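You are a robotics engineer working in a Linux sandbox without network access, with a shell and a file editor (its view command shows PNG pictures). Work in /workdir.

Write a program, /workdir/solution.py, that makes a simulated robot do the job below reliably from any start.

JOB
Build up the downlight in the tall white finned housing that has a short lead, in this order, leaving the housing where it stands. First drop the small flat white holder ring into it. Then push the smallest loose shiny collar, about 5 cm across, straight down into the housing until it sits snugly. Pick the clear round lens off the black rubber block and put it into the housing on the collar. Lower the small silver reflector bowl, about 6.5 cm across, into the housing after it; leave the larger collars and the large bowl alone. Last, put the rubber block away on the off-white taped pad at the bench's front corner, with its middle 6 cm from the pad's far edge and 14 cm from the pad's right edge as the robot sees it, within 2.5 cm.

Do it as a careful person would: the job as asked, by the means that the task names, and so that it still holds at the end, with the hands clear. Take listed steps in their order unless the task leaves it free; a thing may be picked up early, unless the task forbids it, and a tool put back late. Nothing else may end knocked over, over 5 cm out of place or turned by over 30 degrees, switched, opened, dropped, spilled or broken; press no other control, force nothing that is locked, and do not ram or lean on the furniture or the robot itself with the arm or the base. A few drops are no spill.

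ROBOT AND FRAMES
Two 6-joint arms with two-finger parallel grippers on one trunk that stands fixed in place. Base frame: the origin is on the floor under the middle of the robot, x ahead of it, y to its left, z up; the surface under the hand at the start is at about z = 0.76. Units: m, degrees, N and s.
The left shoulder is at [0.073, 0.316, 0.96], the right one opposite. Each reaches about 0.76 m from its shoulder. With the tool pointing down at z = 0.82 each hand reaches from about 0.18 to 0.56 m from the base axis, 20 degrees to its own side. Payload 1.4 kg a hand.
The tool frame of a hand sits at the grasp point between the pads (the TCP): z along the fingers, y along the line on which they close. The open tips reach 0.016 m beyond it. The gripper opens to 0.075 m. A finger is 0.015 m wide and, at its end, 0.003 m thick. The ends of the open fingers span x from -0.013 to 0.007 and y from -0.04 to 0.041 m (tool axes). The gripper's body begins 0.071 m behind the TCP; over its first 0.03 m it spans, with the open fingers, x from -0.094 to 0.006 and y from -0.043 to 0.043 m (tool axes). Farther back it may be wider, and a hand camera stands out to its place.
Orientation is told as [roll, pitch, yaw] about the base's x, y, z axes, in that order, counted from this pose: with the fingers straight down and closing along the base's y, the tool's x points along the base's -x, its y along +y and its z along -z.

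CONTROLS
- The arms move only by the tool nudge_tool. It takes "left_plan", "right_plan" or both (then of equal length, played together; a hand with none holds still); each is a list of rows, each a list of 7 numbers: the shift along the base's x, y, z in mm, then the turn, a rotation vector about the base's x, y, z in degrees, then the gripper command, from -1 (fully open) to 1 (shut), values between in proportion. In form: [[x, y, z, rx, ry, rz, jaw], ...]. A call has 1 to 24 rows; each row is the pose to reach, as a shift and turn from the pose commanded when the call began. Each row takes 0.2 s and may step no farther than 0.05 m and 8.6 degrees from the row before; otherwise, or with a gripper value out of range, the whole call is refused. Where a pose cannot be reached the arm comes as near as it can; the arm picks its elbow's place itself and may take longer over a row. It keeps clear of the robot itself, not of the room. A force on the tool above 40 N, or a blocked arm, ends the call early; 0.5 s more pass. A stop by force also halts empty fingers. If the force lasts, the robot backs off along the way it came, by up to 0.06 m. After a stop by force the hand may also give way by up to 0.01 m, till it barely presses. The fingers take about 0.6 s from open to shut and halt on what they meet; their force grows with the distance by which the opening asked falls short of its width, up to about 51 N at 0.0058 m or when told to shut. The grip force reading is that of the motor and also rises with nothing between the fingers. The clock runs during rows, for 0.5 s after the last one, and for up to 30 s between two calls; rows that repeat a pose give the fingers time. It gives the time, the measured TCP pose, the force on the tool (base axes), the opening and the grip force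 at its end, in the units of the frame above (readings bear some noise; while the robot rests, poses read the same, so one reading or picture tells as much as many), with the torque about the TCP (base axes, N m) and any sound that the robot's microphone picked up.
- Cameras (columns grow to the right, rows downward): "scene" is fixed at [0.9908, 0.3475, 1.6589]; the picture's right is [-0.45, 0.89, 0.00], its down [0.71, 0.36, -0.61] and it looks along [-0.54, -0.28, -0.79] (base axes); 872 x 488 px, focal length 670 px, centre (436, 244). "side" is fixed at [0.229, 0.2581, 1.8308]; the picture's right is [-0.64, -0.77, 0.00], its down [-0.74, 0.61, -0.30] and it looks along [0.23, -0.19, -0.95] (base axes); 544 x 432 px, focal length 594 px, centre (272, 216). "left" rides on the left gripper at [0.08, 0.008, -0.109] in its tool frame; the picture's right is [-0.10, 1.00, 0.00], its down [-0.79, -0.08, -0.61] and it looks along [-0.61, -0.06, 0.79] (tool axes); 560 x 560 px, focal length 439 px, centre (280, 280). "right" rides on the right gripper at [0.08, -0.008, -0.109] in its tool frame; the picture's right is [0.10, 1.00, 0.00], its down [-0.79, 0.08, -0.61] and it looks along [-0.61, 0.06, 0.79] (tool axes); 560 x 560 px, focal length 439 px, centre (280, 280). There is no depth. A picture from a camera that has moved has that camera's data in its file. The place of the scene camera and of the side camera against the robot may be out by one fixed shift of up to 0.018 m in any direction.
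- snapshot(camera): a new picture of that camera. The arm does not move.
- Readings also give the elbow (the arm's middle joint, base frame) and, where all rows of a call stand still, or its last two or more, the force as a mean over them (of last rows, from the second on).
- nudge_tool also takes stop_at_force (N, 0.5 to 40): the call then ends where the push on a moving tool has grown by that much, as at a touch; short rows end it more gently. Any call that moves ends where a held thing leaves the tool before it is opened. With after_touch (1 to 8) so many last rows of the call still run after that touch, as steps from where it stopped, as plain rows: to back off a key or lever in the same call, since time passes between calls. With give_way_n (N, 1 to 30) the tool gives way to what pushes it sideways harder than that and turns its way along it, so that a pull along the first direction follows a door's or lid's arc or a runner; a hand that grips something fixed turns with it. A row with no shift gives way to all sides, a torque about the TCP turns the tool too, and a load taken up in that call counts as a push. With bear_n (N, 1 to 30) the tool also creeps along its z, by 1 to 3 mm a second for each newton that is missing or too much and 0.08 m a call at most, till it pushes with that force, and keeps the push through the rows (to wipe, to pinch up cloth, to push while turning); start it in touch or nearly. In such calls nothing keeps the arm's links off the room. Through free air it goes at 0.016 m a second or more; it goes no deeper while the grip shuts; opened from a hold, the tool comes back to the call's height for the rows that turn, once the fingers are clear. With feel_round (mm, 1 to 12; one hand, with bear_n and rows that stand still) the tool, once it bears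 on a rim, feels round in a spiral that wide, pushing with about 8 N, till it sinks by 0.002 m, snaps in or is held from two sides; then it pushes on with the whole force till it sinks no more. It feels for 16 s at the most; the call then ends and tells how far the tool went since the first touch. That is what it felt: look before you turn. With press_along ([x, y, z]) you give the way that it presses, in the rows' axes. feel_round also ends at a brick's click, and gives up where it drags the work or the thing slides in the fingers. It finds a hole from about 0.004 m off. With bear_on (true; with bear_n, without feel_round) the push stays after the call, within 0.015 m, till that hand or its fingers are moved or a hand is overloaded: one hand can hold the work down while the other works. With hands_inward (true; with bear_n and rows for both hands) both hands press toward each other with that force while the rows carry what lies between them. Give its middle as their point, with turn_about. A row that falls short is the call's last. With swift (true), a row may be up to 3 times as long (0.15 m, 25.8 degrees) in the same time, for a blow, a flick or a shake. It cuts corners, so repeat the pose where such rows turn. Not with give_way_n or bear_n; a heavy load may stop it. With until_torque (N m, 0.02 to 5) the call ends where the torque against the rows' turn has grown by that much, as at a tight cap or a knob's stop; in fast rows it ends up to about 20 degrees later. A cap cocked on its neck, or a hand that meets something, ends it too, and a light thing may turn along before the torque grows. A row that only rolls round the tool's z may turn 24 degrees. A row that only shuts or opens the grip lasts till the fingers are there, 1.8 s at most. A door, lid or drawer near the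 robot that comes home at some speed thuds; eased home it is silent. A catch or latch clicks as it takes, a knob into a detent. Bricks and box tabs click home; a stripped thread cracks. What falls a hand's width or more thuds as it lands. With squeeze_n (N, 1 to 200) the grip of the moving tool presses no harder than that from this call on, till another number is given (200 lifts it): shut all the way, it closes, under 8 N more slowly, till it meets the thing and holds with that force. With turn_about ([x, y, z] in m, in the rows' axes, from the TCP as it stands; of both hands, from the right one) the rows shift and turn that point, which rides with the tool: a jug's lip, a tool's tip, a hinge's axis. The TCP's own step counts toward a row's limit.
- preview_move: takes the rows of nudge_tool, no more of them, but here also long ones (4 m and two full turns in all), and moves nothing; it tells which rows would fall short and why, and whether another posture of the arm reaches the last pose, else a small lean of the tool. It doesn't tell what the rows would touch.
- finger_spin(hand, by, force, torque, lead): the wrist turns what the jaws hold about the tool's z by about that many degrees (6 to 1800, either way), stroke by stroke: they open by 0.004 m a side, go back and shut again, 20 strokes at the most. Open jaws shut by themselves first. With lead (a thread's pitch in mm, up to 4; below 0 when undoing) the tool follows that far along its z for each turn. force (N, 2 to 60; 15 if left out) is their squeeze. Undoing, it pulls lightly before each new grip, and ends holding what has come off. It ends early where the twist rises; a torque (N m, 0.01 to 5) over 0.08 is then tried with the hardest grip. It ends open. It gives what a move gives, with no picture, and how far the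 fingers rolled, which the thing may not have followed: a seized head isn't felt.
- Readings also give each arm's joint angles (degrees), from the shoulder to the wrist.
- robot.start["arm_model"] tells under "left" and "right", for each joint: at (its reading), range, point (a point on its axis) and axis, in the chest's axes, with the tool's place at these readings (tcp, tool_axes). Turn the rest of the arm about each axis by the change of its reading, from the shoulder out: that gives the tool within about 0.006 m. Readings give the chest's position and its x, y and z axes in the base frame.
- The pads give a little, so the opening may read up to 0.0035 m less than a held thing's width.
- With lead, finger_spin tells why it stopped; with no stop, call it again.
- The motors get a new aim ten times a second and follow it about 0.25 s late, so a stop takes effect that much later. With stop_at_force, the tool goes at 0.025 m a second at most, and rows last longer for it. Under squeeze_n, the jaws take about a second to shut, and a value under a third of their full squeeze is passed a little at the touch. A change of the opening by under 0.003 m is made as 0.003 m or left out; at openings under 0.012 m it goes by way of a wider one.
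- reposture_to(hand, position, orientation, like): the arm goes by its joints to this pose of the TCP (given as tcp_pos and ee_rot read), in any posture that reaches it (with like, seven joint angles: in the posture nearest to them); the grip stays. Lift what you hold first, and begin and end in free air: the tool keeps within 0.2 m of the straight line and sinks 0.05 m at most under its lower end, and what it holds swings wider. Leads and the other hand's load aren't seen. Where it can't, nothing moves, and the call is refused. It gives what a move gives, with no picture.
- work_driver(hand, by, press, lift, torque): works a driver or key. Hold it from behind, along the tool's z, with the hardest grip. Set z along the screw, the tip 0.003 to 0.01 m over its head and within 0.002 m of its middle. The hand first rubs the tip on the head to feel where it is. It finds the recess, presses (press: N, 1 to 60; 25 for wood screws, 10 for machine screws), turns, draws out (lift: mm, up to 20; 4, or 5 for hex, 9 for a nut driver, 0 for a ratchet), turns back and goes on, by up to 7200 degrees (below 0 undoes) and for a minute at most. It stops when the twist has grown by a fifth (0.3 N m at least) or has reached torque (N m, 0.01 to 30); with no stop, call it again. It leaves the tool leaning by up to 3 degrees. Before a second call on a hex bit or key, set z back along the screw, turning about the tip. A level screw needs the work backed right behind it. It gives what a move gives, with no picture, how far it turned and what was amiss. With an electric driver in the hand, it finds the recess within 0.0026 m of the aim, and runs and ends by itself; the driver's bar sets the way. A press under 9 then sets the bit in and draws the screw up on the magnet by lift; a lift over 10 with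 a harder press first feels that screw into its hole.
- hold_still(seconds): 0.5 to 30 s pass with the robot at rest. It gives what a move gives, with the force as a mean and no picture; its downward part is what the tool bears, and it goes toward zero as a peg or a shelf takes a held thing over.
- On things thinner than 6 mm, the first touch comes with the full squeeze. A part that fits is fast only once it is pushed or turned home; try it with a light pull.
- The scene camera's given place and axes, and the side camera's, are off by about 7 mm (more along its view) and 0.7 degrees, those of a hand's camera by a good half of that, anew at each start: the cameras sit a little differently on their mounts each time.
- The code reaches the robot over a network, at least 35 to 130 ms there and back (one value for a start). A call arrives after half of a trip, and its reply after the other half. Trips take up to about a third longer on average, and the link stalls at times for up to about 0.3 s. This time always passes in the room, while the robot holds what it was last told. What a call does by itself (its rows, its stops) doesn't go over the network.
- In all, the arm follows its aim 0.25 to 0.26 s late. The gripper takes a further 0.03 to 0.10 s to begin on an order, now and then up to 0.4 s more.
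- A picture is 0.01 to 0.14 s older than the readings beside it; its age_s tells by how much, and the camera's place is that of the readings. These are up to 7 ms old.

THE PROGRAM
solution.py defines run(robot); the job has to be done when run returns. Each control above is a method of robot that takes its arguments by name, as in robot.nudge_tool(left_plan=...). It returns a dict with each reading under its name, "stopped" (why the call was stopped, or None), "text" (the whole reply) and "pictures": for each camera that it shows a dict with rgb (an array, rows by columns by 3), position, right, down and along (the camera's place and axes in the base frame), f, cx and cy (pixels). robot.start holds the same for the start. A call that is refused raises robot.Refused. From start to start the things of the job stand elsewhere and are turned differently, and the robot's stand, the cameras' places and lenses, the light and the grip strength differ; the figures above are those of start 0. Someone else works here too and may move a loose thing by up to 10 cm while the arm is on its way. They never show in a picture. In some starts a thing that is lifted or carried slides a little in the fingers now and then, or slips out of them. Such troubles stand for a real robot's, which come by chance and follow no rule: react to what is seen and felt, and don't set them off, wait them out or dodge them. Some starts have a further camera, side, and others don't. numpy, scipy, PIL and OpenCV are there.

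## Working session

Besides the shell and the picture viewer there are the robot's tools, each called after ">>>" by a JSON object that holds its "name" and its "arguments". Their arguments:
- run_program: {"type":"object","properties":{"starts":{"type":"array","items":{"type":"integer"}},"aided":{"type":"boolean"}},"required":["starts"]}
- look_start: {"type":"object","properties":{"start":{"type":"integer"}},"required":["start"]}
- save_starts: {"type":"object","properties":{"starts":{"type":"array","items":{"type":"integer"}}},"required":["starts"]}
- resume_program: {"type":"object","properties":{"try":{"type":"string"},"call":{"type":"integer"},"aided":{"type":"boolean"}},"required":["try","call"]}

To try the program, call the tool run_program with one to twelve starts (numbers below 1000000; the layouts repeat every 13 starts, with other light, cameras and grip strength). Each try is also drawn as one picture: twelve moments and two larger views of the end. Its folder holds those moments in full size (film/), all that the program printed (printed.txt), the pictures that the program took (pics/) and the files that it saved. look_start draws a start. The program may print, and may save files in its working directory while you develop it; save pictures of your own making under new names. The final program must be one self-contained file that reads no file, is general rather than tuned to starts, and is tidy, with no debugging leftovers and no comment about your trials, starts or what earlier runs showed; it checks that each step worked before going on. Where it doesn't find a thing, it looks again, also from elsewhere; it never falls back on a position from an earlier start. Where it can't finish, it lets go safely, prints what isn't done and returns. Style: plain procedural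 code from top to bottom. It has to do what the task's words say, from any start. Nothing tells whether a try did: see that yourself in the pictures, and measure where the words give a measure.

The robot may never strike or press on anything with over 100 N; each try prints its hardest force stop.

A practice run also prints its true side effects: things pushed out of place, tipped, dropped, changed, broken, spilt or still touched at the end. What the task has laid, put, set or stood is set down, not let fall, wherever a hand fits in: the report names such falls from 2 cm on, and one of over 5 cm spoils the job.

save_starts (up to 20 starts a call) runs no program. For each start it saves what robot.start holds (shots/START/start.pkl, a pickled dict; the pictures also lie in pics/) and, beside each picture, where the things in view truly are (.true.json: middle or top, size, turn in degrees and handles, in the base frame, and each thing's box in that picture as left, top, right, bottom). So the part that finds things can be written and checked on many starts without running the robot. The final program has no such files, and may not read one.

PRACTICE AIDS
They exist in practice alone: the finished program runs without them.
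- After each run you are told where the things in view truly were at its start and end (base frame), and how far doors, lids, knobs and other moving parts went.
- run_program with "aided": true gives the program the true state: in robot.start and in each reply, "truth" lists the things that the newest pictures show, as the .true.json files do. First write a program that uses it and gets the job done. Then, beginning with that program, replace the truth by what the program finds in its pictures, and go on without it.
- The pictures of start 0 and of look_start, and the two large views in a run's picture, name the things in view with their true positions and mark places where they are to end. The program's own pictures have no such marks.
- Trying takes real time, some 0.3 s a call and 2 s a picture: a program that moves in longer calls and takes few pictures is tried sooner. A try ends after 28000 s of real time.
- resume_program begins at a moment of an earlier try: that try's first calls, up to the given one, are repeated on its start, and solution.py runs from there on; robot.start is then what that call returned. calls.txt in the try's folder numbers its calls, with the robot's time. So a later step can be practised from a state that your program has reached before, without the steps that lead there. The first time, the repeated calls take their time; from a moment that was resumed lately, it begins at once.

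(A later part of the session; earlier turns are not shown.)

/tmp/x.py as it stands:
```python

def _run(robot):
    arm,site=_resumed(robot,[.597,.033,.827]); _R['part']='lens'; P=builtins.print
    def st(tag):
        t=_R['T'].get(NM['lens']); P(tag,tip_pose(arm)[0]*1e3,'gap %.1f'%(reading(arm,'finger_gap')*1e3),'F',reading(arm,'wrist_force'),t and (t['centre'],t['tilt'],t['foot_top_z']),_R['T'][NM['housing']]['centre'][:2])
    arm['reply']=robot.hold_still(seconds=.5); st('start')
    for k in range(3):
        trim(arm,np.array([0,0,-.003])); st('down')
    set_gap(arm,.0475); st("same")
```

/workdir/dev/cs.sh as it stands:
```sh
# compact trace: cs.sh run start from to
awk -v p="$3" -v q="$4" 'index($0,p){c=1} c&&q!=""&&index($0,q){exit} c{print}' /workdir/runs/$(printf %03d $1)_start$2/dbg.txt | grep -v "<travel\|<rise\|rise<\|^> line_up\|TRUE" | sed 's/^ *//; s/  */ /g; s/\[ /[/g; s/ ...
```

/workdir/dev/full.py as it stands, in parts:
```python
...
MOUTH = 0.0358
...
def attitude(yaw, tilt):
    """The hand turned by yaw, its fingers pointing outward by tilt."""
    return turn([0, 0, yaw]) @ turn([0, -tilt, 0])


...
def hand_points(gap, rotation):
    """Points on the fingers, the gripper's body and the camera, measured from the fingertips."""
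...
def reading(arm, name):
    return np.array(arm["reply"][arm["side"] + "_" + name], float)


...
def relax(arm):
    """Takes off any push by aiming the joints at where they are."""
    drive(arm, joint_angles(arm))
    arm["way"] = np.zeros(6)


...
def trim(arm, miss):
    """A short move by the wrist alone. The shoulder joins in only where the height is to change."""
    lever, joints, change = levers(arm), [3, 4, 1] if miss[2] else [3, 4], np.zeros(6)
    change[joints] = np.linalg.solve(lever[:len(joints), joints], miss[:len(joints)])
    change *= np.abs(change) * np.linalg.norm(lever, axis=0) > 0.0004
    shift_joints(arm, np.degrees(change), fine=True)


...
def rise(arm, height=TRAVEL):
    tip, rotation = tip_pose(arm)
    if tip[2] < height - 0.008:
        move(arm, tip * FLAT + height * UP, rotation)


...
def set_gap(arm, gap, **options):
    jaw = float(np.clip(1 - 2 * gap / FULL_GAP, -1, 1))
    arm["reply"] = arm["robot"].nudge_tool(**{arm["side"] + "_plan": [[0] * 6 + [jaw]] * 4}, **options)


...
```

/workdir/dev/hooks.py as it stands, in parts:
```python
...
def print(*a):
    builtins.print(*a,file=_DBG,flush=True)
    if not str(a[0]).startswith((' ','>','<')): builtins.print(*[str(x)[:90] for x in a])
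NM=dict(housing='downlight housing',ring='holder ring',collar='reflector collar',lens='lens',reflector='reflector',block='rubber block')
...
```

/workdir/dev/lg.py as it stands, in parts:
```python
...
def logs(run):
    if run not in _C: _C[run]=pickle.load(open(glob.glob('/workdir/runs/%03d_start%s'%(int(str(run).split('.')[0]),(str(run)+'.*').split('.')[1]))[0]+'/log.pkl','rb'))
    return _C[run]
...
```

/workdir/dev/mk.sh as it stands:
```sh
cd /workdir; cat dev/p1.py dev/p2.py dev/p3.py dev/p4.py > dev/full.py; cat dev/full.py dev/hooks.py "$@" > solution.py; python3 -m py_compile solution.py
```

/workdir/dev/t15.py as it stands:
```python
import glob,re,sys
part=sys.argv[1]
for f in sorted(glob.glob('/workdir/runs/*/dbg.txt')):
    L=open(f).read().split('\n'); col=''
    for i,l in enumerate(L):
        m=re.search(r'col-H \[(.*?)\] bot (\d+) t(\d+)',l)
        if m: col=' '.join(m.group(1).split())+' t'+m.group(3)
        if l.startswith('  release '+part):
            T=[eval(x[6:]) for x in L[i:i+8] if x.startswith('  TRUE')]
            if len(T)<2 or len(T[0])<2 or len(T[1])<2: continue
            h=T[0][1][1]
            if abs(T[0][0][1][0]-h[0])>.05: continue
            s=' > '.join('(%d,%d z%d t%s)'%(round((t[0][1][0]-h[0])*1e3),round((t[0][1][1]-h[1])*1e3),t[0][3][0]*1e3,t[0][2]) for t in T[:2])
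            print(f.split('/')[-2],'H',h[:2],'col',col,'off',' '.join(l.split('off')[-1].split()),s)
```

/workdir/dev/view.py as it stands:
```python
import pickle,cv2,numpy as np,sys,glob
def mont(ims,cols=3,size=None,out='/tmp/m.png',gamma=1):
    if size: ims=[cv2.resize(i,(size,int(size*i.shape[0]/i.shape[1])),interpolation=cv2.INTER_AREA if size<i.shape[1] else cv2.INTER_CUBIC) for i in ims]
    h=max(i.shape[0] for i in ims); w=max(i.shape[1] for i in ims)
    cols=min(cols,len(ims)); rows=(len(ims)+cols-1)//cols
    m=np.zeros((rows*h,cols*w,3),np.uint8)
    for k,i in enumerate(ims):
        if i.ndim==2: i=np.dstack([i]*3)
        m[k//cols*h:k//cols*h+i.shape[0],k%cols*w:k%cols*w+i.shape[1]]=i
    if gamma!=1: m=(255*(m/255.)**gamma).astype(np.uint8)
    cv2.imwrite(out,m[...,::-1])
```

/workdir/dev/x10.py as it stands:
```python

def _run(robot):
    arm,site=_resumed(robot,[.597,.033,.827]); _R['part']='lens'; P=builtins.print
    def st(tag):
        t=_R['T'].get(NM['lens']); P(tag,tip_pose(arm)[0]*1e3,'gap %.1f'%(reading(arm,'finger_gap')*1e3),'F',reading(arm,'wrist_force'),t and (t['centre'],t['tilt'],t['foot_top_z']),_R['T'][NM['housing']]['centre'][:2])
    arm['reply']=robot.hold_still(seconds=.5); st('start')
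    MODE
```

```bash
cd /workdir; python3 dev/t15.py reflector; for s in 15 24 26; do grep -n "look_inside housing" runs/035_start$s/dbg.txt | tail -1 | cut -c1-60; done
```

```text
020_start6 H [0.596, -0.002] col  off [-0.4 0.7 8.4] (-4,0 z778 t18) > (-4,1 z775 t26)
021_start0 H [0.656, 0.205] col -5 2 t4 off [-0.3 -0.5 9.2] (1,1 z794 t2) > (1,1 z794 t2)
021_start6 H [0.595, 0.01] col 1 0 t4 off [-1.4 0.6 7.4] (0,0 z792 t3) > (0,0 z792 t3)
025_start6 H [0.593, 0.012] col -4 3 t0 off [ 3.6 -1.8 5. ] (0,-3 z778 t13) > (0,-3 z778 t13)
026_start2 H [0.489, 0.065] col -1 3 t0 off [ 0.5 -0.1 7.6] (1,-1 z789 t6) > (1,-1 z789 t6)
026_start4 H [0.626, 0.158] col -1 2 t0 off [0.5 0.1 7.4] (-1,0 z794 t2) > (-1,0 z794 t2)
026_start5 H [0.598, 0.131] col 3 1 t0 off [-1.4 1.2 9.6] (-1,0 z794 t2) > (-1,0 z794 t2)
026_start7 H [0.596, 0.033] col 0 0 t0 off [-0.1 0.3 7.4] (1,0 z792 t4) > (1,0 z792 t4)
028_start3 H [0.467, 0.103] col 3 -1 t0 off [ 2.3 -0.7 6.2] (-4,-2 z772 t20) > (-5,-5 z772 t19)
028_start6 H [0.592, 0.011] col -2 1 t0 off [-1.7 1. 7.9] (1,1 z796 t2) > (1,1 z794 t1)
028_start8 H [0.572, 0.058] col -1 1 t0 off [-0.8 -0.5 7.4] (0,0 z794 t2) > (0,0 z794 t3)
028_start9 H [0.62, 0.203] col -1 -2 t5 off [ 0.3 -0.6 7.7] (0,0 z795 t2) > (0,0 z794 t2)
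029_start3 H [0.466, 0.104] col  off [-22. 14.8 12.5] (2,-1 z787 t14) > (4,-3 z775 t14)
029_start7 H [0.585, 0.034] col  off [-21.7 16.7 10.4] (4,2 z788 t24) > (4,2 z772 t13)
030_start10 H [0.516, 0.05] col  off [-0.3 0.3 10.1] (0,-1 z794 t2) > (0,-1 z794 t2)
030_start3 H [0.467, 0.103] col  off [-0.6 0.4 11.2] (0,0 z796 t2) > (1,0 z794 t2)
031_start13 H [0.655, 0.204] col 3 2 t4 off [-0.1 0.3 9.5] (0,-1 z796 t3) > (3,-3 z774 t18)
031_start14 H [0.547, 0.088] col 3 1 t4 off [ 1.6 -0.6 10. ] (0,0 z796 t3) > (0,0 z793 t3)
031_start19 H [0.592, 0.011] col 1 2 t0 off [ 0.9 0.1 10.4] (0,1 z799 t1) > (1,0 z794 t1)
031_start21 H [0.572, 0.058] col 2 0 t0 off [-0.7 0.3 10. ] (0,0 z795 t2) > (0,0 z794 t2)
031_start23 H [0.515, 0.05] col 0 0 t0 off [ 0.9 -0.6 7.7] (0,0 z796 t1) > (0,0 z795 t1)
031_start25 H [0.574, 0.148] col -1 0 t0 off [ 0.7 -1.2 7.8] (-1,0 z797 t1) > (1,1 z791 t4)
035_start15 H [0.489, 0.065] col 1 1 t0 off [ 1.5 -1.2 9.4] (1,1 z797 t4) > (-1,3 z774 t15)
035_start18 H [0.596, 0.13] col 0 -1 t0 off [-0.6 0.4 9.8] (0,0 z794 t3) > (1,0 z793 t3)
035_start22 H [0.62, 0.203] col -3 0 t0 off [-0.4 -0.1 11.1] (0,1 z797 t2) > (0,1 z794 t2)
035_start24 H [0.542, 0.145] col 1 2 t0 off [ 1.5 -0.1 8.9] (0,1 z796 t2) > (2,2 z777 t12)
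035_start26 H [0.653, 0.205] col -1 1 t0 off [-0.9 -0. 10.1] (-1,0 z796 t1) > (0,0 z795 t1)
247:   [69] look_inside housing [488.4  60.5 836.3] d [0.4 0
280:   [87] look_inside housing [541.  139.8 843.6] d [-0.3 
337:   [104] look_inside housing [650.6 205.4 835.2] d [-0.2
```

```bash
cd /workdir; python3 dev/lg.py "35.15:69 35.24:87 35.26:104" "dict(half=125,K=2.2,cols=3,dots=False)"
```

```text
(no output)
```

View /tmp/m.png

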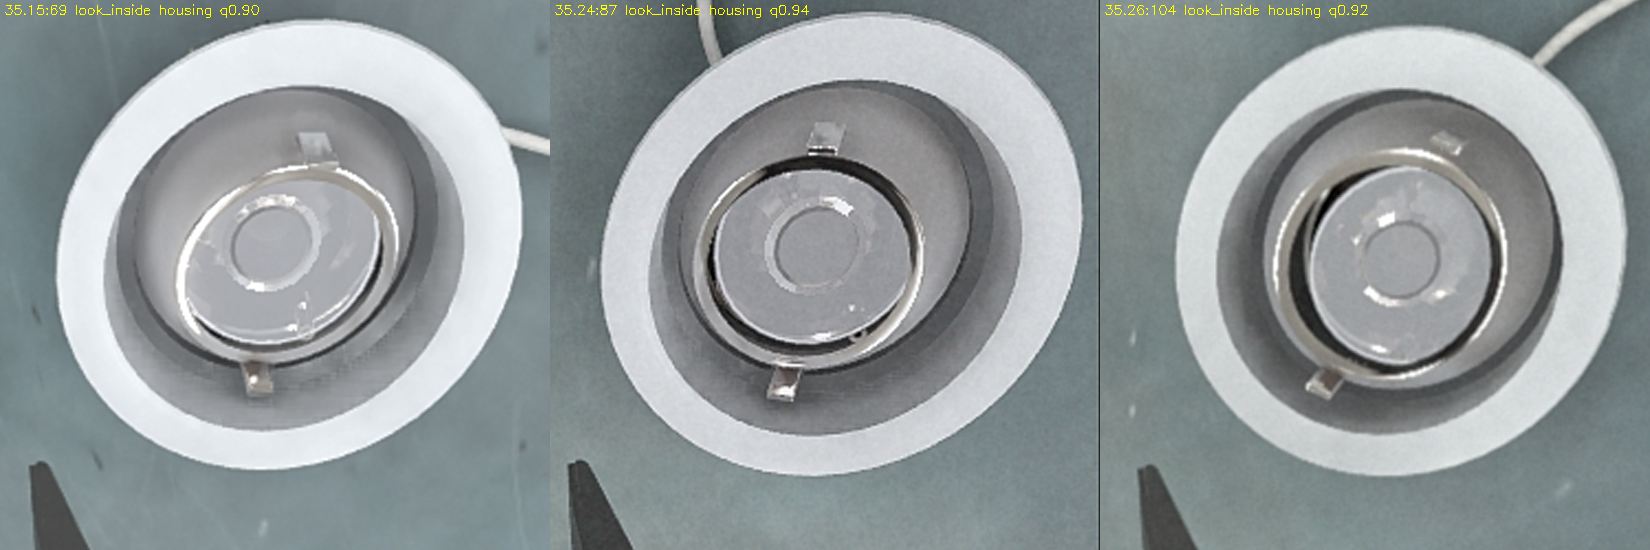

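```bash
cd /workdir; for s in 15 24; do grep -B9 -A3 "release reflector" runs/035_start$s/dbg.txt | sed 's/^ *//; s/  */ /g; s/\[ /[/g' | cut -c1-170; done
```

```text
[66] confirm housing [486.6 60.7 833.2] d [-1.1 0.3 -0.1] tilt [-0.7 -0.8] q 0.73 err [-2.4 -4.3 6.2]
. 175 trim<line_up tip [487.1 62. 856.3] F [7.9 -3. -0.3] gap 31.7/0 H [489 65 794] t0 ref-H [0 1] bot 831 t4
[67] see_load reflector [488.4 60.9 865.8] d [0. 0. 0.] tilt [-1.9 -0.3] q 0.62 err [-1.6 -5.1 8.8]
[68] confirm housing [487.6 60.6 834.5] d [1.5 -0.5 1.4] tilt [0.5 0.6] q 0.76 err [-1.4 -4.4 7.5]
> sink_close [] t=140.1 call=176
. 177 trim<sink_close tip [487.4 61.9 849.5] F [-0.7 0.4 0.7] gap 31.7/0 H [489 65 794] t0 ref-H [1 1] bot 827 t4
. 178 trim<sink_close tip [487.1 62.3 844.9] F [-6.3 4.1 -0.4] gap 31.7/0 H [489 65 794] t0 ref-H [0 1] bot 822 t4
. 179 trim<sink_close tip [487.8 61.7 834.7] F [1.6 -1.7 1.4] gap 31.7/0 H [489 65 794] t0 ref-H [1 1] bot 812 t4
. 180 trim<sink_close tip [487.8 61.7 819.6] F [-1.5 1. 1.6] gap 31.7/0 H [489 65 794] t0 ref-H [1 1] bot 797 t4
release reflector top [489.4 60.5 829. ] off [1.5 -1.2 9.4]
TRUE [('reflector', [0.49, 0.066, 0.816], 4, [0.797, 0.835]), ('housing', [0.489, 0.065, 0.794], 0, [0.76, 0.828])]
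. 181 gap>20.0 tip [487.1 62. 817.6] F [-3.6 2.5 0.9] gap 21.6/0 H [489 65 794] t0 ref-H [-1 3] bot 774 t15
TRUE [('reflector', [0.488, 0.068, 0.802], 15, [0.774, 0.83]), ('housing', [0.489, 0.065, 0.794], 0, [0.76, 0.828])]
[83] see_load reflector [540.2 138.6 865.9] d [0. 0. 0.] tilt [-0.8 1. ] q 0.70 err [0.2 -7.4 13.9]
[84] confirm housing [540.9 137.8 839.7] d [-0.1 0.1 -0.1] tilt [-0.1 0. ] q 0.69 err [-2.1 -7.2 12.7]
. 212 trim<line_up tip [540.6 138.3 859.3] F [2.1 -0.7 -2.4] gap 31.9/0 H [543 145 794] t0 ref-H [-1 1] bot 826 t3
[85] see_load reflector [541.7 138.2 868.3] d [0. 0. 0.] tilt [-0.9 0.4] q 0.71 err [-0.3 -7.8 17.3]
[86] confirm housing [541.3 137.6 841.6] d [0.4 -0.3 2. ] tilt [0.2 -0. ] q 0.79 err [-1.7 -7.4 14.6]
> sink_close [] t=161.2 call=213
. 214 trim<sink_close tip [540.4 138. 853.5] F [-2.7 0.5 -0.2] gap 32.0/0 H [543 145 794] t0 ref-H [-1 1] bot 823 t3
. 215 trim<sink_close tip [540.7 138. 840.2] F [-2. 0. 0.7] gap 32.0/0 H [543 145 794] t0 ref-H [-1 1] bot 810 t2
. 216 trim<sink_close tip [540.9 137.9 826.2] F [0.6 -0.4 1.1] gap 32.0/0 H [542 145 794] t0 ref-H [0 1] bot 796 t2
release reflector top [542.4 137.8 835.1] off [1.5 -0.1 8.9]
TRUE [('reflector', [0.542, 0.146, 0.814], 2, [0.796, 0.832]), ('housing', [0.542, 0.145, 0.794], 0, [0.76, 0.828])]
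. 217 gap>20.0 tip [540.8 137.8 825.9] F [-0.4 0.6 0.9] gap 20.5/0 H [542 145 794] t0 ref-H [2 2] bot 777 t12
TRUE [('reflector', [0.544, 0.147, 0.803], 12, [0.777, 0.83]), ('housing', [0.542, 0.145, 0.794], 0, [0.76, 0.828])]
```

```bash
cd /workdir; sed -i 's/_R\[.part.\]=.lens./_R["part"]=PART/; s/NM\[.lens.\]/NM[PART]/' dev/x10.py; cat > /tmp/m.txt <<'E'
    for k in range(5):
        trim(arm,np.array([0,0,-.003])); st('down')
    relax(arm); st('relax')
    set_gap(arm,.02); st("same")
E
(echo "PART='reflector'"; sed -e '/MODE/{r /tmp/m.txt' -e 'd}' dev/x10.py) > /tmp/x.py; sh dev/mk.sh dev/xr.py /tmp/x.py
```

```text
(no output)
```

>>> {"name": "resume_program", "arguments": {"try": "035_start15", "call": 180, "aided": true}}

```text
start 15: the program ran to its end; ended at 151 s after 10 calls; force stops 0; side effects: none; picture: runs/039_start15/film.png
truly, at the start (base frame, m): holder ring middle [0.56, 0.179, 0.762], turned 91.0 degrees; downlight housing middle [0.489, 0.065, 0.794], turned -85.0 degrees; reflector collar middle [0.36, 0.04, 0.774], turned -90.0 degrees; first housing mouth top [0.489, 0.065, 0.775], turned -77.0 degrees; lens middle [0.34, 0.14, 0.785], turned -90.0 degrees; reflector middle [0.38, 0.24, 0.776], turned -90.0 degrees; rubber block middle [0.34, 0.14, 0.772], turned -90.0 degrees; taped work pad top [0.334, -0.182, 0.762], turned -90.0 degrees; right torque collar middle [0.325, -0.305, 0.971], turned to 60.0 degrees (shut 0.0, open 200.0); electric screwdriver middle [0.326, -0.305, 1.085], turned -60.0 degrees; right driver bit middle [0.324, -0.305, 0.917], turned to -0.0 degrees (shut 0.0, open 360.0); right start lever middle [0.338, -0.326, 1.057], turned to -0.0 degrees (shut 0.0, open 4.0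); tissue paper middle [0.264, -0.215, 0.762], its own corners [[0.224, -0.196, 0.762], [0.245, -0.255, 0.762], [0.303, -0.233, 0.762], [0.282, -0.175, 0.762]], 100% lying open; lead connector middle [0.403, 0.077, 0.763], turned -115.0 degrees; tissue paper middle [0.31, 0.356, 0.762], its own corners [[0.301, 0.353, 0.764], [0.306, 0.347, 0.76], [0.319, 0.358, 0.76], [0.313, 0.365, 0.76]], 100% lying open; downlight lead middle [0.439, 0.063, 0.764]
truly, at the end (base frame, m): holder ring middle [0.488, 0.066, 0.778], turned 75.0 degrees; downlight housing middle [0.489, 0.065, 0.794], turned -85.0 degrees; reflector collar middle [0.489, 0.066, 0.79], turned -77.0 degrees; first housing mouth top [0.489, 0.065, 0.775], turned -77.0 degrees; lens middle [0.489, 0.067, 0.805], turned -117.0 degrees; reflector middle [0.489, 0.066, 0.812], turned -108.0 degrees; rubber block middle [0.34, 0.14, 0.772], turned -90.0 degrees; taped work pad top [0.334, -0.182, 0.762], turned -90.0 degrees; downlight lead middle [0.439, 0.063, 0.764]; lead connector middle [0.403, 0.077, 0.763], turned -115.0 degrees; screw middle [0.528, -0.069, 0.762], turned 98.0 degrees; screw middle [0.533, -0.072, 0.762], turned 97.0 degrees; screw middle [0.525, -0.072, 0.763], turned -80.0 degrees; screw middle [0.538, -0.069, 0.764], turned -65.0 degrees; screw middle [0.548, -0.066, 0.766], turned -80.0 degrees; screw middle [0.558, -0.067, 0.766], turned -58.0 degrees
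truly, parts that move: right torque collar turns from 0 (shut) to 200 (open) degrees: 60 at the start, 60 to 60 on the way, 60 at the end; right driver bit turns from 0 (shut) to 360 (open) degrees: -0 at the start, -0 to -0 on the way, -0 at the end; right start lever turns from 0 (shut) to 4 (open) degrees: -0 at the start, -0 to -0 on the way, -0 at the end
start [488.4  61.  819.6] gap 31.7 F [0.2 0.4 0.9] ([0.49, 0.066, 0.816], 4, [0.797, 0.835]) [0.489, 0.065]
down [488.4  61.6 816.4] gap 31.7 F [ 0.7 -0.4  0.9] ([0.49, 0.066, 0.813], 4, [0.793, 0.832]) [0.489, 0.065]
down [487.9  61.4 815.1] gap 31.7 F [-0.7  0.4  2.8] ([0.489, 0.066, 0.812], 4, [0.792, 0.831]) [0.489, 0.065]
down [488.2  61.9 815. ] gap 31.7 F [-4.   2.1  2.9] ([0.489, 0.066, 0.812], 4, [0.792, 0.831]) [0.489, 0.065]
down [488.1  61.8 815.1] gap 31.7 F [-4.6  2.2  1.6] ([0.489, 0.066, 0.812], 4, [0.792, 0.831]) [0.489, 0.065]
down [488.3  61.4 815.3] gap 31.7 F [ 0.1 -0.6  2.6] ([0.489, 0.066, 0.812], 4, [0.792, 0.831]) [0.489, 0.065]
relax [488.4  61.8 815.8] gap 31.7 F [-1.7  1.2 -0.4] ([0.489, 0.066, 0.812], 4, [0.792, 0.831]) [0.489, 0.065]
same [488.3  61.6 815.8] gap 21.6 F [ 0.5 -0.1 -0.3] ([0.489, 0.066, 0.812], 4, [0.792, 0.831]) [0.489, 0.065]
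calls 10 pics 2 real 10 s cpu 0
```

```bash
cd /workdir; cat > /tmp/m.txt <<'E'
    for k in (3,3,5,6):
        trim(arm,np.array([0,0,-.001*k])); st('down')
    relax(arm); st('relax')
    set_gap(arm,.0475); st("open"); P(reading(arm,'gripper_force'))
    for k in (3,3,5):
        trim(arm,np.array([0,0,-.001*k])); st('down')
    relax(arm)
    set_gap(arm,.053); st("open"); P(reading(arm,'gripper_force'))
    rise(arm,.83); st('rise'); P(_R['T'][NM['housing']]['centre'],reading(arm,'gripper_force'))
E
(echo "PART='lens'"; sed -e '/MODE/{r /tmp/m.txt' -e 'd}' dev/x10.py) > /tmp/x.py; sh dev/mk.sh dev/xr.py /tmp/x.py
```

```text
(no output)
```

>>> {"name": "resume_program", "arguments": {"try": "035_start17", "call": 171, "aided": true}}

```text
start 17: the program ran to its end; ended at 156 s after 15 calls; force stops 0; side effects: housing was pushed out of place; housing is still touched; picture: runs/040_start17/film.png
truly, at the start (base frame, m): holder ring middle [0.552, 0.354, 0.762], turned -3.0 degrees; downlight housing middle [0.626, 0.158, 0.794], turned -125.0 degrees; reflector collar middle [0.41, 0.04, 0.774], turned -90.0 degrees; first housing mouth top [0.626, 0.158, 0.775], turned -117.0 degrees; lens middle [0.39, 0.14, 0.785], turned -90.0 degrees; reflector middle [0.43, 0.24, 0.776], turned -90.0 degrees; rubber block middle [0.39, 0.14, 0.772], turned -90.0 degrees; taped work pad top [0.384, -0.182, 0.762], turned -90.0 degrees; right torque collar middle [0.375, -0.305, 0.971], turned to 60.0 degrees (shut 0.0, open 200.0); electric screwdriver middle [0.376, -0.305, 1.085], turned -60.0 degrees; right driver bit middle [0.374, -0.305, 0.917], turned to -0.0 degrees (shut 0.0, open 360.0); right start lever middle [0.388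, -0.326, 1.057], turned to -0.0 degrees (shut 0.0, open 4.0); tissue paper middle [0.314, -0.215, 0.762], its own corners [[0.274, -0.196, 0.762], [0.295, -0.255, 0.762], [0.353, -0.233, 0.762], [0.332, -0.175, 0.762]], 100% lying open; tissue paper middle [0.36, 0.356, 0.762], its own corners [[0.351, 0.353, 0.764], [0.356, 0.347, 0.76], [0.369, 0.358, 0.76], [0.363, 0.365, 0.76]], 100% lying open; large reflector collar middle [0.418, 0.702, 0.78], turned -22.0 degrees; small downlight housing middle [0.541, -0.169, 0.783], turned -90.0 degrees
truly, at the end (base frame, m): holder ring middle [0.624, 0.153, 0.8], turned -29.0 degrees; downlight housing middle [0.622, 0.155, 0.816], turned -126.0 degrees; reflector collar middle [0.626, 0.152, 0.812], turned -69.0 degrees; first housing mouth top [0.621, 0.154, 0.797], turned -118.0 degrees; lens middle [0.625, 0.155, 0.828], turned -107.0 degrees; reflector middle [0.43, 0.24, 0.776], turned -90.0 degrees; rubber block middle [0.39, 0.14, 0.772], turned -90.0 degrees; taped work pad top [0.384, -0.182, 0.762], turned -90.0 degrees; downlight lead middle [0.583, 0.185, 0.782]; lead connector middle [0.568, 0.218, 0.768], turned -159.0 degrees; screw bag middle [0.673, -0.062, 0.783]; electric screwdriver middle [0.376, -0.305, 1.085], turned -60.0 degrees; right start lever middle [0.388, -0.326, 1.057], turned to -0.0 degrees (shut 0.0, open 4.0); right torque collar middle [0.375, -0.305, 0.971], turned to 60.0 degrees (shut 0.0, open 200.0); right driver bit middle [0.374, -0.305, 0.917], turned to -0.0 degrees (shut 0.0, open 360.0); tissue paper middle [0.36, 0.356, 0.762], its own corners [[0.351, 0.353, 0.764], [0.356, 0.347, 0.76], [0.369, 0.358, 0.76], [0.363, 0.365, 0.76]], 100% lying open
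truly, parts that move: right torque collar turns from 0 (shut) to 200 (open) degrees: 60 at the start, 60 to 60 on the way, 60 at the end; right driver bit turns from 0 (shut) to 360 (open) degrees: -0 at the start, -0 to -0 on the way, -0 at the end; right start lever turns from 0 (shut) to 4 (open) degrees: -0 at the start, -0 to -0 on the way, -0 at the end
start [623.8 153.9 811.6] gap 43.5 F [-1.7  0.9 -1.8] ([0.627, 0.157, 0.814], 1, [0.812, 0.816]) [0.626, 0.158]
down [623.3 154.3 807.2] gap 43.5 F [1.  0.3 1.1] ([0.627, 0.157, 0.81], 1, [0.808, 0.812]) [0.626, 0.158]
down [622.7 154.3 803.5] gap 43.5 F [ 1.5 -0.8  2.1] ([0.627, 0.157, 0.807], 1, [0.805, 0.809]) [0.626, 0.158]
down [624.  153.8 802.3] gap 43.5 F [-5.   0.9  0.8] ([0.628, 0.157, 0.806], 1, [0.804, 0.808]) [0.626, 0.158]
down [625.2 154.1 801.8] gap 43.5 F [-8.3  1.1  1.3] ([0.629, 0.157, 0.806], 0, [0.804, 0.807]) [0.626, 0.158]
relax [626.5 154.  802.6] gap 43.5 F [ 1.4 -1.1  1. ] ([0.63, 0.156, 0.805], 0, [0.804, 0.807]) [0.626, 0.158]
open [629.  152.  805.2] gap 47.7 F [ 5.7 -1.2  0.2] ([0.631, 0.156, 0.805], 0, [0.804, 0.807]) [0.627, 0.156]
0.0
down [629.6 151.7 802.2] gap 47.5 F [-12.1   2.7   0.9] ([0.63, 0.156, 0.806], 0, [0.804, 0.807]) [0.627, 0.156]
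down [629.7 151.5 801.9] gap 47.5 F [-8.3  2.5  2.4] ([0.63, 0.155, 0.805], 0, [0.804, 0.807]) [0.627, 0.156]
down [630.4 150.9 801.2] gap 47.4 F [-8.7  2.1  2.1] ([0.63, 0.155, 0.805], 0, [0.804, 0.807]) [0.627, 0.156]
open [630.8 150.3 802.5] gap 48.2 F [ 8.5 -1.9  1.9] ([0.63, 0.155, 0.806], 0, [0.804, 0.807]) [0.627, 0.156]
0.0
rise [625.1 151.7 825.8] gap 49.8 F [-9.4  2.9 -4. ] ([0.625, 0.155, 0.828], 2, [0.825, 0.83]) [0.622, 0.155]
[0.622, 0.155, 0.816] 0.0
calls 15 pics 2 real 28 s cpu 0
```

```bash
cd /workdir; sed -i 's/^    rise(arm,.83)/    set_gap(arm,.053,squeeze_n=1); st("light")\n    rise(arm,.83)/' /tmp/m.txt; (echo "PART='lens'"; sed -e '/MODE/{r /tmp/m.txt' -e 'd}' dev/x10.py) > /tmp/x.py; sh dev/mk.sh dev/xr.py /tmp/x.py
```

```text
(no output)
```

>>> {"name": "resume_program", "arguments": {"try": "035_start17", "call": 171, "aided": true}}

```text
start 17: the program ran to its end; ended at 157 s after 16 calls; force stops 0; side effects: housing was pushed out of place; housing is still touched; picture: runs/041_start17/film.png
truly, at the start (base frame, m): holder ring middle [0.552, 0.354, 0.762], turned -3.0 degrees; downlight housing middle [0.626, 0.158, 0.794], turned -125.0 degrees; reflector collar middle [0.41, 0.04, 0.774], turned -90.0 degrees; first housing mouth top [0.626, 0.158, 0.775], turned -117.0 degrees; lens middle [0.39, 0.14, 0.785], turned -90.0 degrees; reflector middle [0.43, 0.24, 0.776], turned -90.0 degrees; rubber block middle [0.39, 0.14, 0.772], turned -90.0 degrees; taped work pad top [0.384, -0.182, 0.762], turned -90.0 degrees; right torque collar middle [0.375, -0.305, 0.971], turned to 60.0 degrees (shut 0.0, open 200.0); electric screwdriver middle [0.376, -0.305, 1.085], turned -60.0 degrees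; right driver bit middle [0.374, -0.305, 0.917], turned to -0.0 degrees (shut 0.0, open 360.0); right start lever middle [0.388, -0.326, 1.057], turned to -0.0 degrees (shut 0.0, open 4.0); tissue paper middle [0.314, -0.215, 0.762], its own corners [[0.274, -0.196, 0.762], [0.295, -0.255, 0.762], [0.353, -0.233, 0.762], [0.332, -0.175, 0.762]], 100% lying open; tissue paper middle [0.36, 0.356, 0.762], its own corners [[0.351, 0.353, 0.764], [0.356, 0.347, 0.76], [0.369, 0.358, 0.76], [0.363, 0.365, 0.76]], 100% lying open; large reflector collar middle [0.418, 0.702, 0.78], turned -22.0 degrees; small downlight housing middle [0.541, -0.169, 0.783], turned -90.0 degrees
truly, at the end (base frame, m): holder ring middle [0.624, 0.154, 0.799], turned -29.0 degrees; downlight housing middle [0.622, 0.155, 0.816], turned -126.0 degrees; reflector collar middle [0.626, 0.153, 0.812], turned -69.0 degrees; first housing mouth top [0.622, 0.155, 0.797], turned -118.0 degrees; lens middle [0.624, 0.156, 0.827], turned -106.0 degrees; reflector middle [0.43, 0.24, 0.776], turned -90.0 degrees; rubber block middle [0.39, 0.14, 0.772], turned -90.0 degrees; taped work pad top [0.384, -0.182, 0.762], turned -90.0 degrees; downlight lead middle [0.583, 0.185, 0.782]; lead connector middle [0.568, 0.218, 0.768], turned -159.0 degrees; screw bag middle [0.673, -0.062, 0.783]; electric screwdriver middle [0.376, -0.305, 1.085], turned -60.0 degrees; right start lever middle [0.388, -0.326, 1.057], turned to -0.0 degrees (shut 0.0, open 4.0); right torque collar middle [0.375, -0.305, 0.971], turned to 60.0 degrees (shut 0.0, open 200.0); right driver bit middle [0.374, -0.305, 0.917], turned to -0.0 degrees (shut 0.0, open 360.0); tissue paper middle [0.36, 0.356, 0.762], its own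 corners [[0.351, 0.353, 0.764], [0.356, 0.347, 0.76], [0.369, 0.358, 0.76], [0.363, 0.365, 0.76]], 100% lying open
truly, parts that move: right torque collar turns from 0 (shut) to 200 (open) degrees: 60 at the start, 60 to 60 on the way, 60 at the end; right driver bit turns from 0 (shut) to 360 (open) degrees: -0 at the start, -0 to -0 on the way, -0 at the end; right start lever turns from 0 (shut) to 4 (open) degrees: -0 at the start, -0 to -0 on the way, -0 at the end
start [623.8 153.9 811.7] gap 43.5 F [-2.7  1.4 -1.2] ([0.627, 0.157, 0.814], 1, [0.812, 0.816]) [0.626, 0.158]
down [623.  154.4 806.8] gap 43.5 F [-10.4   3.   -0.8] ([0.627, 0.157, 0.81], 1, [0.808, 0.812]) [0.626, 0.158]
down [623.2 154.8 805.5] gap 43.5 F [-9.1  2.3  1.4] ([0.627, 0.157, 0.809], 1, [0.807, 0.811]) [0.626, 0.158]
down [623.3 154.3 803. ] gap 43.5 F [-4.   1.3  0.9] ([0.627, 0.157, 0.806], 1, [0.805, 0.808]) [0.626, 0.158]
down [624.6 153.7 801.5] gap 43.5 F [-12.8   3.1   1.3] ([0.629, 0.157, 0.806], 0, [0.804, 0.807]) [0.626, 0.158]
relax [625.8 153.4 802.8] gap 43.5 F [ 4.6 -0.7 -0.3] ([0.629, 0.157, 0.805], 0, [0.804, 0.807]) [0.626, 0.158]
open [628.9 152.5 807.2] gap 47.7 F [-3.2 -0.1  1.4] ([0.63, 0.156, 0.805], 0, [0.804, 0.807]) [0.627, 0.155]
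0.0
down [630.2 150.3 801.8] gap 47.5 F [-12.    3.9   0.7] ([0.629, 0.155, 0.806], 0, [0.804, 0.807]) [0.627, 0.155]
down [630.5 151.1 801.9] gap 47.5 F [-5.6  0.4  1.7] ([0.629, 0.155, 0.805], 0, [0.804, 0.807]) [0.627, 0.155]
down [631.  150.5 801.3] gap 47.4 F [-8.5  1.9  1.8] ([0.629, 0.155, 0.806], 0, [0.804, 0.807]) [0.627, 0.155]
open [631.3 150.1 802.4] gap 48.3 F [ 1.1 -0.8  0.2] ([0.629, 0.155, 0.806], 0, [0.804, 0.807]) [0.627, 0.155]
0.0
light [631.3 150.1 802.5] gap 48.3 F [1.3 0.6 0.3] ([0.629, 0.155, 0.806], 0, [0.804, 0.807]) [0.627, 0.155]
rise [626.  151.8 826.4] gap 49.6 F [-5.6  1.8 -4.4] ([0.624, 0.156, 0.827], 2, [0.825, 0.83]) [0.622, 0.155]
[0.622, 0.155, 0.816] 0.1
calls 16 pics 2 real 29 s cpu 0
```

```bash
cd /workdir; cat > /tmp/d.py <<'E'
import sys; sys.path.insert(0,'/workdir/dev')
from full import *
def fits(gap,tilt,off,margin):
    p=hand_points(gap,attitude(0,tilt))+[off,0,0]; r=np.hypot(*p.T[:2])
    return p[(r>MOUTH-margin)&(r<.055),2].min()*1e3
for tilt in (23,27,29,31,33,37):
    print(tilt,*['| g%.1f m%.1f: '%(g*1e3,m*1e3)+' '.join('%.0f'%fits(g,tilt,o,m) for o in (-.002,0,.002)) for g,m in ((.0435,0),(.0475,0),(.0475,.001),(.0475,.0025),(.0552,.0025),(.041,.0025))])
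E
python3 /tmp/d.py; python3 - <<'E'
import sys; sys.path.insert(0,'/workdir/dev')
from lg import *
for r,i in (('35.17',68),('35.20',68)):
    t=logs(r)[i]['view']['tool']; print(r,np.degrees(np.arccos(-t[2,2])),np.degrees(np.arcsin(t[2,1])))
E
grep -h "^> take" runs/035*/dbg.txt | cut -d' ' -f3,4 | sort | uniq -c | tr '\n' ' '
```

```text
23 | g43.5 m0.0: 27 29 30 | g47.5 m0.0: 24 26 27 | g47.5 m1.0: 22 24 25 | g47.5 m2.5: 20 21 22 | g55.2 m2.5: 9 11 12 | g41.0 m2.5: 25 26 28
27 | g43.5 m0.0: 25 27 28 | g47.5 m0.0: 22 23 25 | g47.5 m1.0: 20 22 23 | g47.5 m2.5: 18 20 20 | g55.2 m2.5: 9 10 12 | g41.0 m2.5: 23 24 26
29 | g43.5 m0.0: 24 25 26 | g47.5 m0.0: 22 23 24 | g47.5 m1.0: 20 21 23 | g47.5 m2.5: 17 19 20 | g55.2 m2.5: 9 10 10 | g41.0 m2.5: 22 24 24
31 | g43.5 m0.0: 23 24 26 | g47.5 m0.0: 20 21 23 | g47.5 m1.0: 19 20 21 | g47.5 m2.5: 16 18 20 | g55.2 m2.5: 8 9 10 | g41.0 m2.5: 21 22 23
33 | g43.5 m0.0: 22 23 24 | g47.5 m0.0: 20 21 22 | g47.5 m1.0: 18 19 21 | g47.5 m2.5: 16 17 18 | g55.2 m2.5: 7 9 10 | g41.0 m2.5: 20 22 22
37 | g43.5 m0.0: 20 21 22 | g47.5 m0.0: 18 19 20 | g47.5 m1.0: 16 17 19 | g47.5 m2.5: 14 16 16 | g55.2 m2.5: 7 8 9 | g41.0 m2.5: 18 20 20
35.17 25.94679697702869 -0.15929561615121346
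35.20 30.024469867756327 -0.5313912009400019
      4 ['block', 27]       1 ['block', 29]       1 ['block', 33]       2 ['collar', 23]       2 ['collar', 25]       1 ['collar', 27]       2 ['collar', 31]       2 ['lens', 23]       1 ['lens', 25]       2 ['lens', 27]       2 ['lens', 31]       4 ['reflector', 23]       1 ['reflector', 25]       1 ['reflector', 27]       1 ['reflector', 29]       2 ['reflector', 31]       4 ['ring', 23]       6 ['ring', 25]       2 ['ring', 29]       2 ['ring', 31] 
```

```bash
cd /workdir; sh dev/cs.sh 35 22 "> take ['ring'" "> put_in" | grep -v "^\. .*\(trim\|move\)" | cut -c1-150 | head -70
```

```text
> take ['ring', 25] t=8.6 call=13
. 14 gap>52.0 tip [559.1 355. 903.8] 52.1/0
[2] confirm ring [619.4 363.4 768.8] d [-1.9 2.6 0.2] tilt [0.5 0.2] q 0.99
[3] confirm ring [619.7 365.1 769.8] d [0.1 2.1 1. ] tilt [0.1 -0.3] q 1.00
. 23 gap>0.0 tip [618.6 365.6 764.2] 37.2/15
[4] see_load ring [616.3 365.8 783. ] d [-0.1 0.9 -2.7] tilt [-0.3 0.4] q 0.80
```

```bash
cd /workdir; grep -h "^> \|raised\|look_inside .* q" runs/035_start24/dbg.txt | grep -v line_up | sed 's/^ *//; s/  */ /g; s/ err.*//' | cut -c1-110 | head -60; grep -B3 "raised take" runs/035_start26/dbg.txt runs/031*/dbg.txt | grep "confirm\|raised" | sed 's/  */ /g' | cut -c6-170
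```

```text
> locate ['housing'] t=0.0 call=0
> calibrate_mount [] t=4.1 call=5
> build_in ['ring'] t=20.1 call=28
> locate ['ring'] t=20.1 call=28
> take ['ring', 23] t=23.1 call=32
> put_in ['ring'] t=31.7 call=42
> sink_loose [] t=38.8 call=54
> look_inside ['ring'] t=48.3 call=65
[21] look_inside housing [541. 139.6 843.8] d [-0.2 5.3 2.6] tilt [0.6 1.5] q 0.93
[22] look_inside ring [538.7 140.8 795.5] d [-1. 0.7 0.8] tilt [1. 0.6] q 0.99
> build_in ['collar'] t=51.2 call=69
> locate ['collar'] t=51.2 call=69
> take ['collar', 23] t=55.7 call=75
> put_in ['collar'] t=64.6 call=85
> sink_loose [] t=71.8 call=97
> look_inside ['collar'] t=83.3 call=110
[40] look_inside housing [544.6 138.4 844.5] d [1.5 2.4 3.2] tilt [0.2 0.3] q 0.94
[41] look_inside collar [545.6 140.5 821.4] d [1.1 2.1 0.9] tilt [ 0.2 -0. ] q 0.74
[42] look_inside ring [544.9 146.3 801.1] d [0.5 7.7 5.6] tilt [1.3 0.9] q 0.50
> press_collar [] t=86.3 call=114
> look_inside ['collar'] t=96.5 call=127
[45] look_inside housing [544. 138.7 843.2] d [1.1 2.3 3.5] tilt [0.3 0.4] q 0.92
[46] look_inside collar [544.9 140.9 819.9] d [1.1 2.1 0.8] tilt [0.3 0.1] q 0.74
[47] look_inside ring [543.8 147.1 798.6] d [0.1 8.2 4.4] tilt [0.8 1.2] q 0.48
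> build_in ['lens'] t=99.5 call=131
> locate ['lens'] t=99.5 call=131
> take ['lens', 23] t=103.7 call=137
> put_in ['lens'] t=112.6 call=148
> sink_loose [] t=120.0 call=160
> look_inside ['lens'] t=124.0 call=166
[63] look_inside housing [540.7 139.9 844. ] d [-1.1 2.6 4.2] tilt [0.7 1.4] q 0.94
[64] look_inside lens [539.3 142.8 822.5] d [-0.9 2.6 -0.4] tilt [1.2 1.3] q 0.93
> build_in ['reflector'] t=126.9 call=170
> locate ['reflector'] t=126.9 call=170
> take ['reflector', 23] t=129.9 call=175
> put_in ['reflector'] t=145.4 call=186
> sink_close [] t=153.6 call=200
> sink_close [] t=161.2 call=213
> look_inside ['reflector'] t=166.5 call=218
[87] look_inside housing [541. 139.8 843.6] d [-0.3 2.3 2. ] tilt [0.4 1.1] q 0.94
[88] look_inside reflector [544.8 141.6 836.3] d [ 3.9 1.7 -0.3] tilt [-1.6 3. ] q 0.55
> put_block_away [] t=169.4 call=222
> locate ['block'] t=171.2 call=225
> take ['block', 27] t=174.8 call=230
> set_down [] t=186.0 call=241
> lower_till_borne [] t=192.8 call=249
> locate ['block'] t=201.8 call=260
> take ['block', 33] t=260.9 call=335
> set_down [] t=272.8 call=347
> lower_till_borne [] t=275.5 call=351
035_start26/dbg.txt- [62] confirm reflector [431.9 347.8 797.1] d [-21. 4.1 8. ] tilt [-0.5 -0.1] q 0.06 err [33.9 1.8 12.1]
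035_start26/dbg.txt:< raised take RuntimeError('the reflector is not to be seen under the hand')
035_start26/dbg.txt:< raised take RuntimeError('the fingers missed the reflector')
031_start13/dbg.txt:< raised take RuntimeError('the fingers missed the reflector')
031_start19/dbg.txt- [64] confirm reflector [419.4 116.6 783.1] d [ 12. -11.6 -9. ] tilt [-0.2 0.4] q 0.03 err [47.4 -2.4 -1.9]
031_start19/dbg.txt:< raised take RuntimeError('the reflector is not to be seen under the hand')
031_start21/dbg.txt- [55] confirm reflector [380.4 181. 798.6] d [-12.9 -5. 8.5] tilt [ 0.9 -0. ] q 0.09 err [14.4 -5. 13.6]
031_start21/dbg.txt:< raised take RuntimeError('the reflector is not to be seen under the hand')
031_start25/dbg.txt:< raised take RuntimeError('stopped (left hand): the held thing left the tool; the commanded pose is now the measured one')
031_start25/dbg.txt:< raised take RuntimeError('stopped (left hand): the held thing left the tool; the commanded pose is now the measured one')
031_start25/dbg.txt:< raised take RuntimeError('the fingers missed the ring')
```

```bash
cd /workdir; S='s/^ *//; s/  */ /g; s/\[ /[/g; s/ F \[[^]]*\]//; s/ H \[[0-9 -]*\] t0//'; awk '/> take \[.ring/{c=1} /> build_in \[.collar/{exit} c' runs/035_start22/dbg.txt | sed "$S" | grep -v "travel\|rise" | cut -c1-140 | sed -n '6,75p'
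```

```text
. 20 trim<settle tip [620.2 364.5 780.7] gap 52.1/0
[3] confirm ring [619.7 365.1 769.8] d [0.1 2.1 1. ] tilt [0.1 -0.3] q 1.00 err [-0.3 1.1 6.8]
. 22 move<take tip [618.5 365. 765.2] gap 52.1/0
. 23 gap>0.0 tip [618.6 365.6 764.2] gap 37.2/15
. 24 move<take tip [615.4 365.4 780.1] gap 37.2/15 rin-H [-5 161] bot 774 t1
[4] see_load ring [616.3 365.8 783. ] d [-0.1 0.9 -2.7] tilt [-0.3 0.4] q 0.80 err [1.3 1.8 6. ]
> put_in ['ring'] t=18.9 call=25
> line_up [0.0025] t=18.9 call=25
STOPPED reposture_to stopped (left hand): the held thing left the tool; the commanded pose is now the measured one 
SOUND heard: thud
< raised line_up RuntimeError('stopped (left hand): the held thing left the tool; the commanded pose is now the measured one')
< raised put_in RuntimeError('stopped (left hand): the held thing left the tool; the commanded pose is now the measured one')
ring: stopped (left hand): the held thing left the tool; the commanded pose is now the measured one
> let_go [] t=21.6 call=28
. 30 gap>75.0 tip [616.2 308.5 879. ] gap 74.4/0 rin-H [6 80] bot 760 t0
> locate ['ring'] t=25.4 call=30
[5] confirm ring [625.7 279.8 768.7] d [-4.3 -0.2 5.7] tilt [-0.3 0.1] q 1.00 err [-0.3 -3.2 5.7]
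> take ['ring', 25] t=28.1 call=34
. 35 gap>52.0 tip [554.8 282.6 900.5] gap 53.5/0 rin-H [6 80] bot 760 t0
[6] confirm ring [622.9 285. 762.2] d [-3. 4.5 -6.6] tilt [0.1 0.4] q 0.99 err [-3.1 2. -0.8]
. 40 move<take tip [625.3 284.5 776. ] gap 53.5/0 rin-H [6 80] bot 760 t0
. 41 trim<settle tip [621.3 284.3 770.1] gap 53.5/0 rin-H [6 80] bot 760 t0
. 42 trim<settle tip [620.7 284.5 772.1] gap 53.5/0 rin-H [6 80] bot 760 t0
. 43 trim<settle tip [624.5 285.3 772.9] gap 53.5/0 rin-H [6 80] bot 760 t0
[7] confirm ring [625.5 277.1 755.7] d [2.3 -7.7 -6.5] tilt [-0.1 -0.1] q 0.15 err [-0.5 -5.9 -7.3]
< raised take RuntimeError('the ring is not to be seen under the hand')
ring: the ring is not to be seen under the hand
> let_go [] t=37.3 call=44
. 47 gap>75.0 tip [627. 285.9 888.6] gap 74.9/0 rin-H [6 80] bot 760 t0
> locate ['ring'] t=42.1 call=47
[8] confirm ring [626. 279.5 768. ] d [-4. -0.5 5. ] tilt [-0.3 -0. ] q 1.00 err [-0. -3.5 5. ]
> take ['ring', 25] t=46.0 call=52
. 53 gap>52.0 tip [557.7 282.8 897.9] gap 50.9/0 rin-H [6 80] bot 760 t0
[9] confirm ring [619.5 282.6 759.6] d [-6.5 2.4 -8.3] tilt [-0.1 0.6] q 0.99 err [-6.5 -0.4 -3.4]
. 58 move<take tip [621. 282.1 772.7] gap 50.9/0 rin-H [6 80] bot 760 t0
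. 59 trim<settle tip [618.9 283.2 768.8] gap 50.9/0 rin-H [6 80] bot 760 t0
[10] confirm ring [629.4 275.8 754.2] d [9.3 -6.9 -5.4] tilt [-0.1 -0.9] q 0.20 err [3.4 -7.2 -8.8]
< raised take RuntimeError('the ring is not to be seen under the hand')
ring: the ring is not to be seen under the hand
> let_go [] t=53.7 call=60
. 63 gap>75.0 tip [621.1 284.6 888.1] gap 74.9/0 rin-H [6 80] bot 760 t0
> locate ['ring'] t=58.5 call=63
[11] confirm ring [627.4 279.6 768.7] d [-4.1 -0.4 5.7] tilt [-0.2 -0.4] q 0.97 err [1.4 -3.4 5.7]
> take ['ring', 25] t=62.4 call=68
. 69 gap>52.0 tip [557.7 283. 894.6] gap 50.9/0 rin-H [6 80] bot 760 t0
[12] confirm ring [623.4 283. 761.9] d [-3. 2.9 -6.3] tilt [0. -0.5] q 1.00 err [-2.6 -0. -1.1]
. 74 move<take tip [623.4 281.1 771.7] gap 50.9/0 rin-H [6 80] bot 760 t0
[13] confirm ring [626.5 272.7 754.7] d [3.4 -10.3 -7.1] tilt [0.2 -0. ] q 0.15 err [0.5 -10.3 -8.3]
< raised take RuntimeError('the ring is not to be seen under the hand')
ring: the ring is not to be seen under the hand
> let_go [] t=69.7 call=75
. 78 gap>75.0 tip [625.1 282.6 885.6] gap 74.9/0 rin-H [6 80] bot 760 t0
> locate ['ring'] t=74.6 call=78
[14] confirm ring [625.6 279.6 767.8] d [-2.9 -0.4 4.8] tilt [-0.4 0. ] q 1.00 err [-0.4 -3.4 4.8]
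> take ['ring', 25] t=78.5 call=83
. 84 gap>52.0 tip [558.2 283.1 899.8] gap 50.9/0 rin-H [6 80] bot 760 t0
[15] confirm ring [622.6 284.7 763.1] d [-3. 4. -4.6] tilt [0.1 0. ] q 1.00 err [-3.4 1.7 0.1]
. 89 move<take tip [622.9 283.8 771.4] gap 50.9/0 rin-H [6 80] bot 760 t0
. 90 trim<settle tip [619.8 285. 769.1] gap 50.9/0 rin-H [6 80] bot 760 t0
. 91 trim<settle tip [621.1 284.8 770.9] gap 50.9/0 rin-H [6 80] bot 760 t0
. 92 trim<settle tip [621. 284.6 770.6] gap 50.9/0 rin-H [6 80] bot 760 t0
[16] confirm ring [620.7 287.6 760.8] d [-1.9 2.9 -2.3] tilt [3.1 2.3] q 0.20 err [-5.3 4.6 -2.2]
< raised take RuntimeError('the ring is not to be seen under the hand')
ring: the ring is not to be seen under the hand
> let_go [] t=87.7 call=93
. 96 gap>75.0 tip [621.6 284.9 885.4] gap 74.9/0 rin-H [6 80] bot 760 t0
> locate ['ring'] t=92.5 call=96
[17] confirm ring [626.4 279.4 768.2] d [-3.6 0.9 5.2] tilt [-0.4 -0. ] q 1.00 err [0.4 -3.6 5.2]
> take ['ring', 25] t=96.4 call=101
. 102 gap>52.0 tip [558.1 283.3 901.1] gap 50.9/0 rin-H [6 80] bot 760 t0
```

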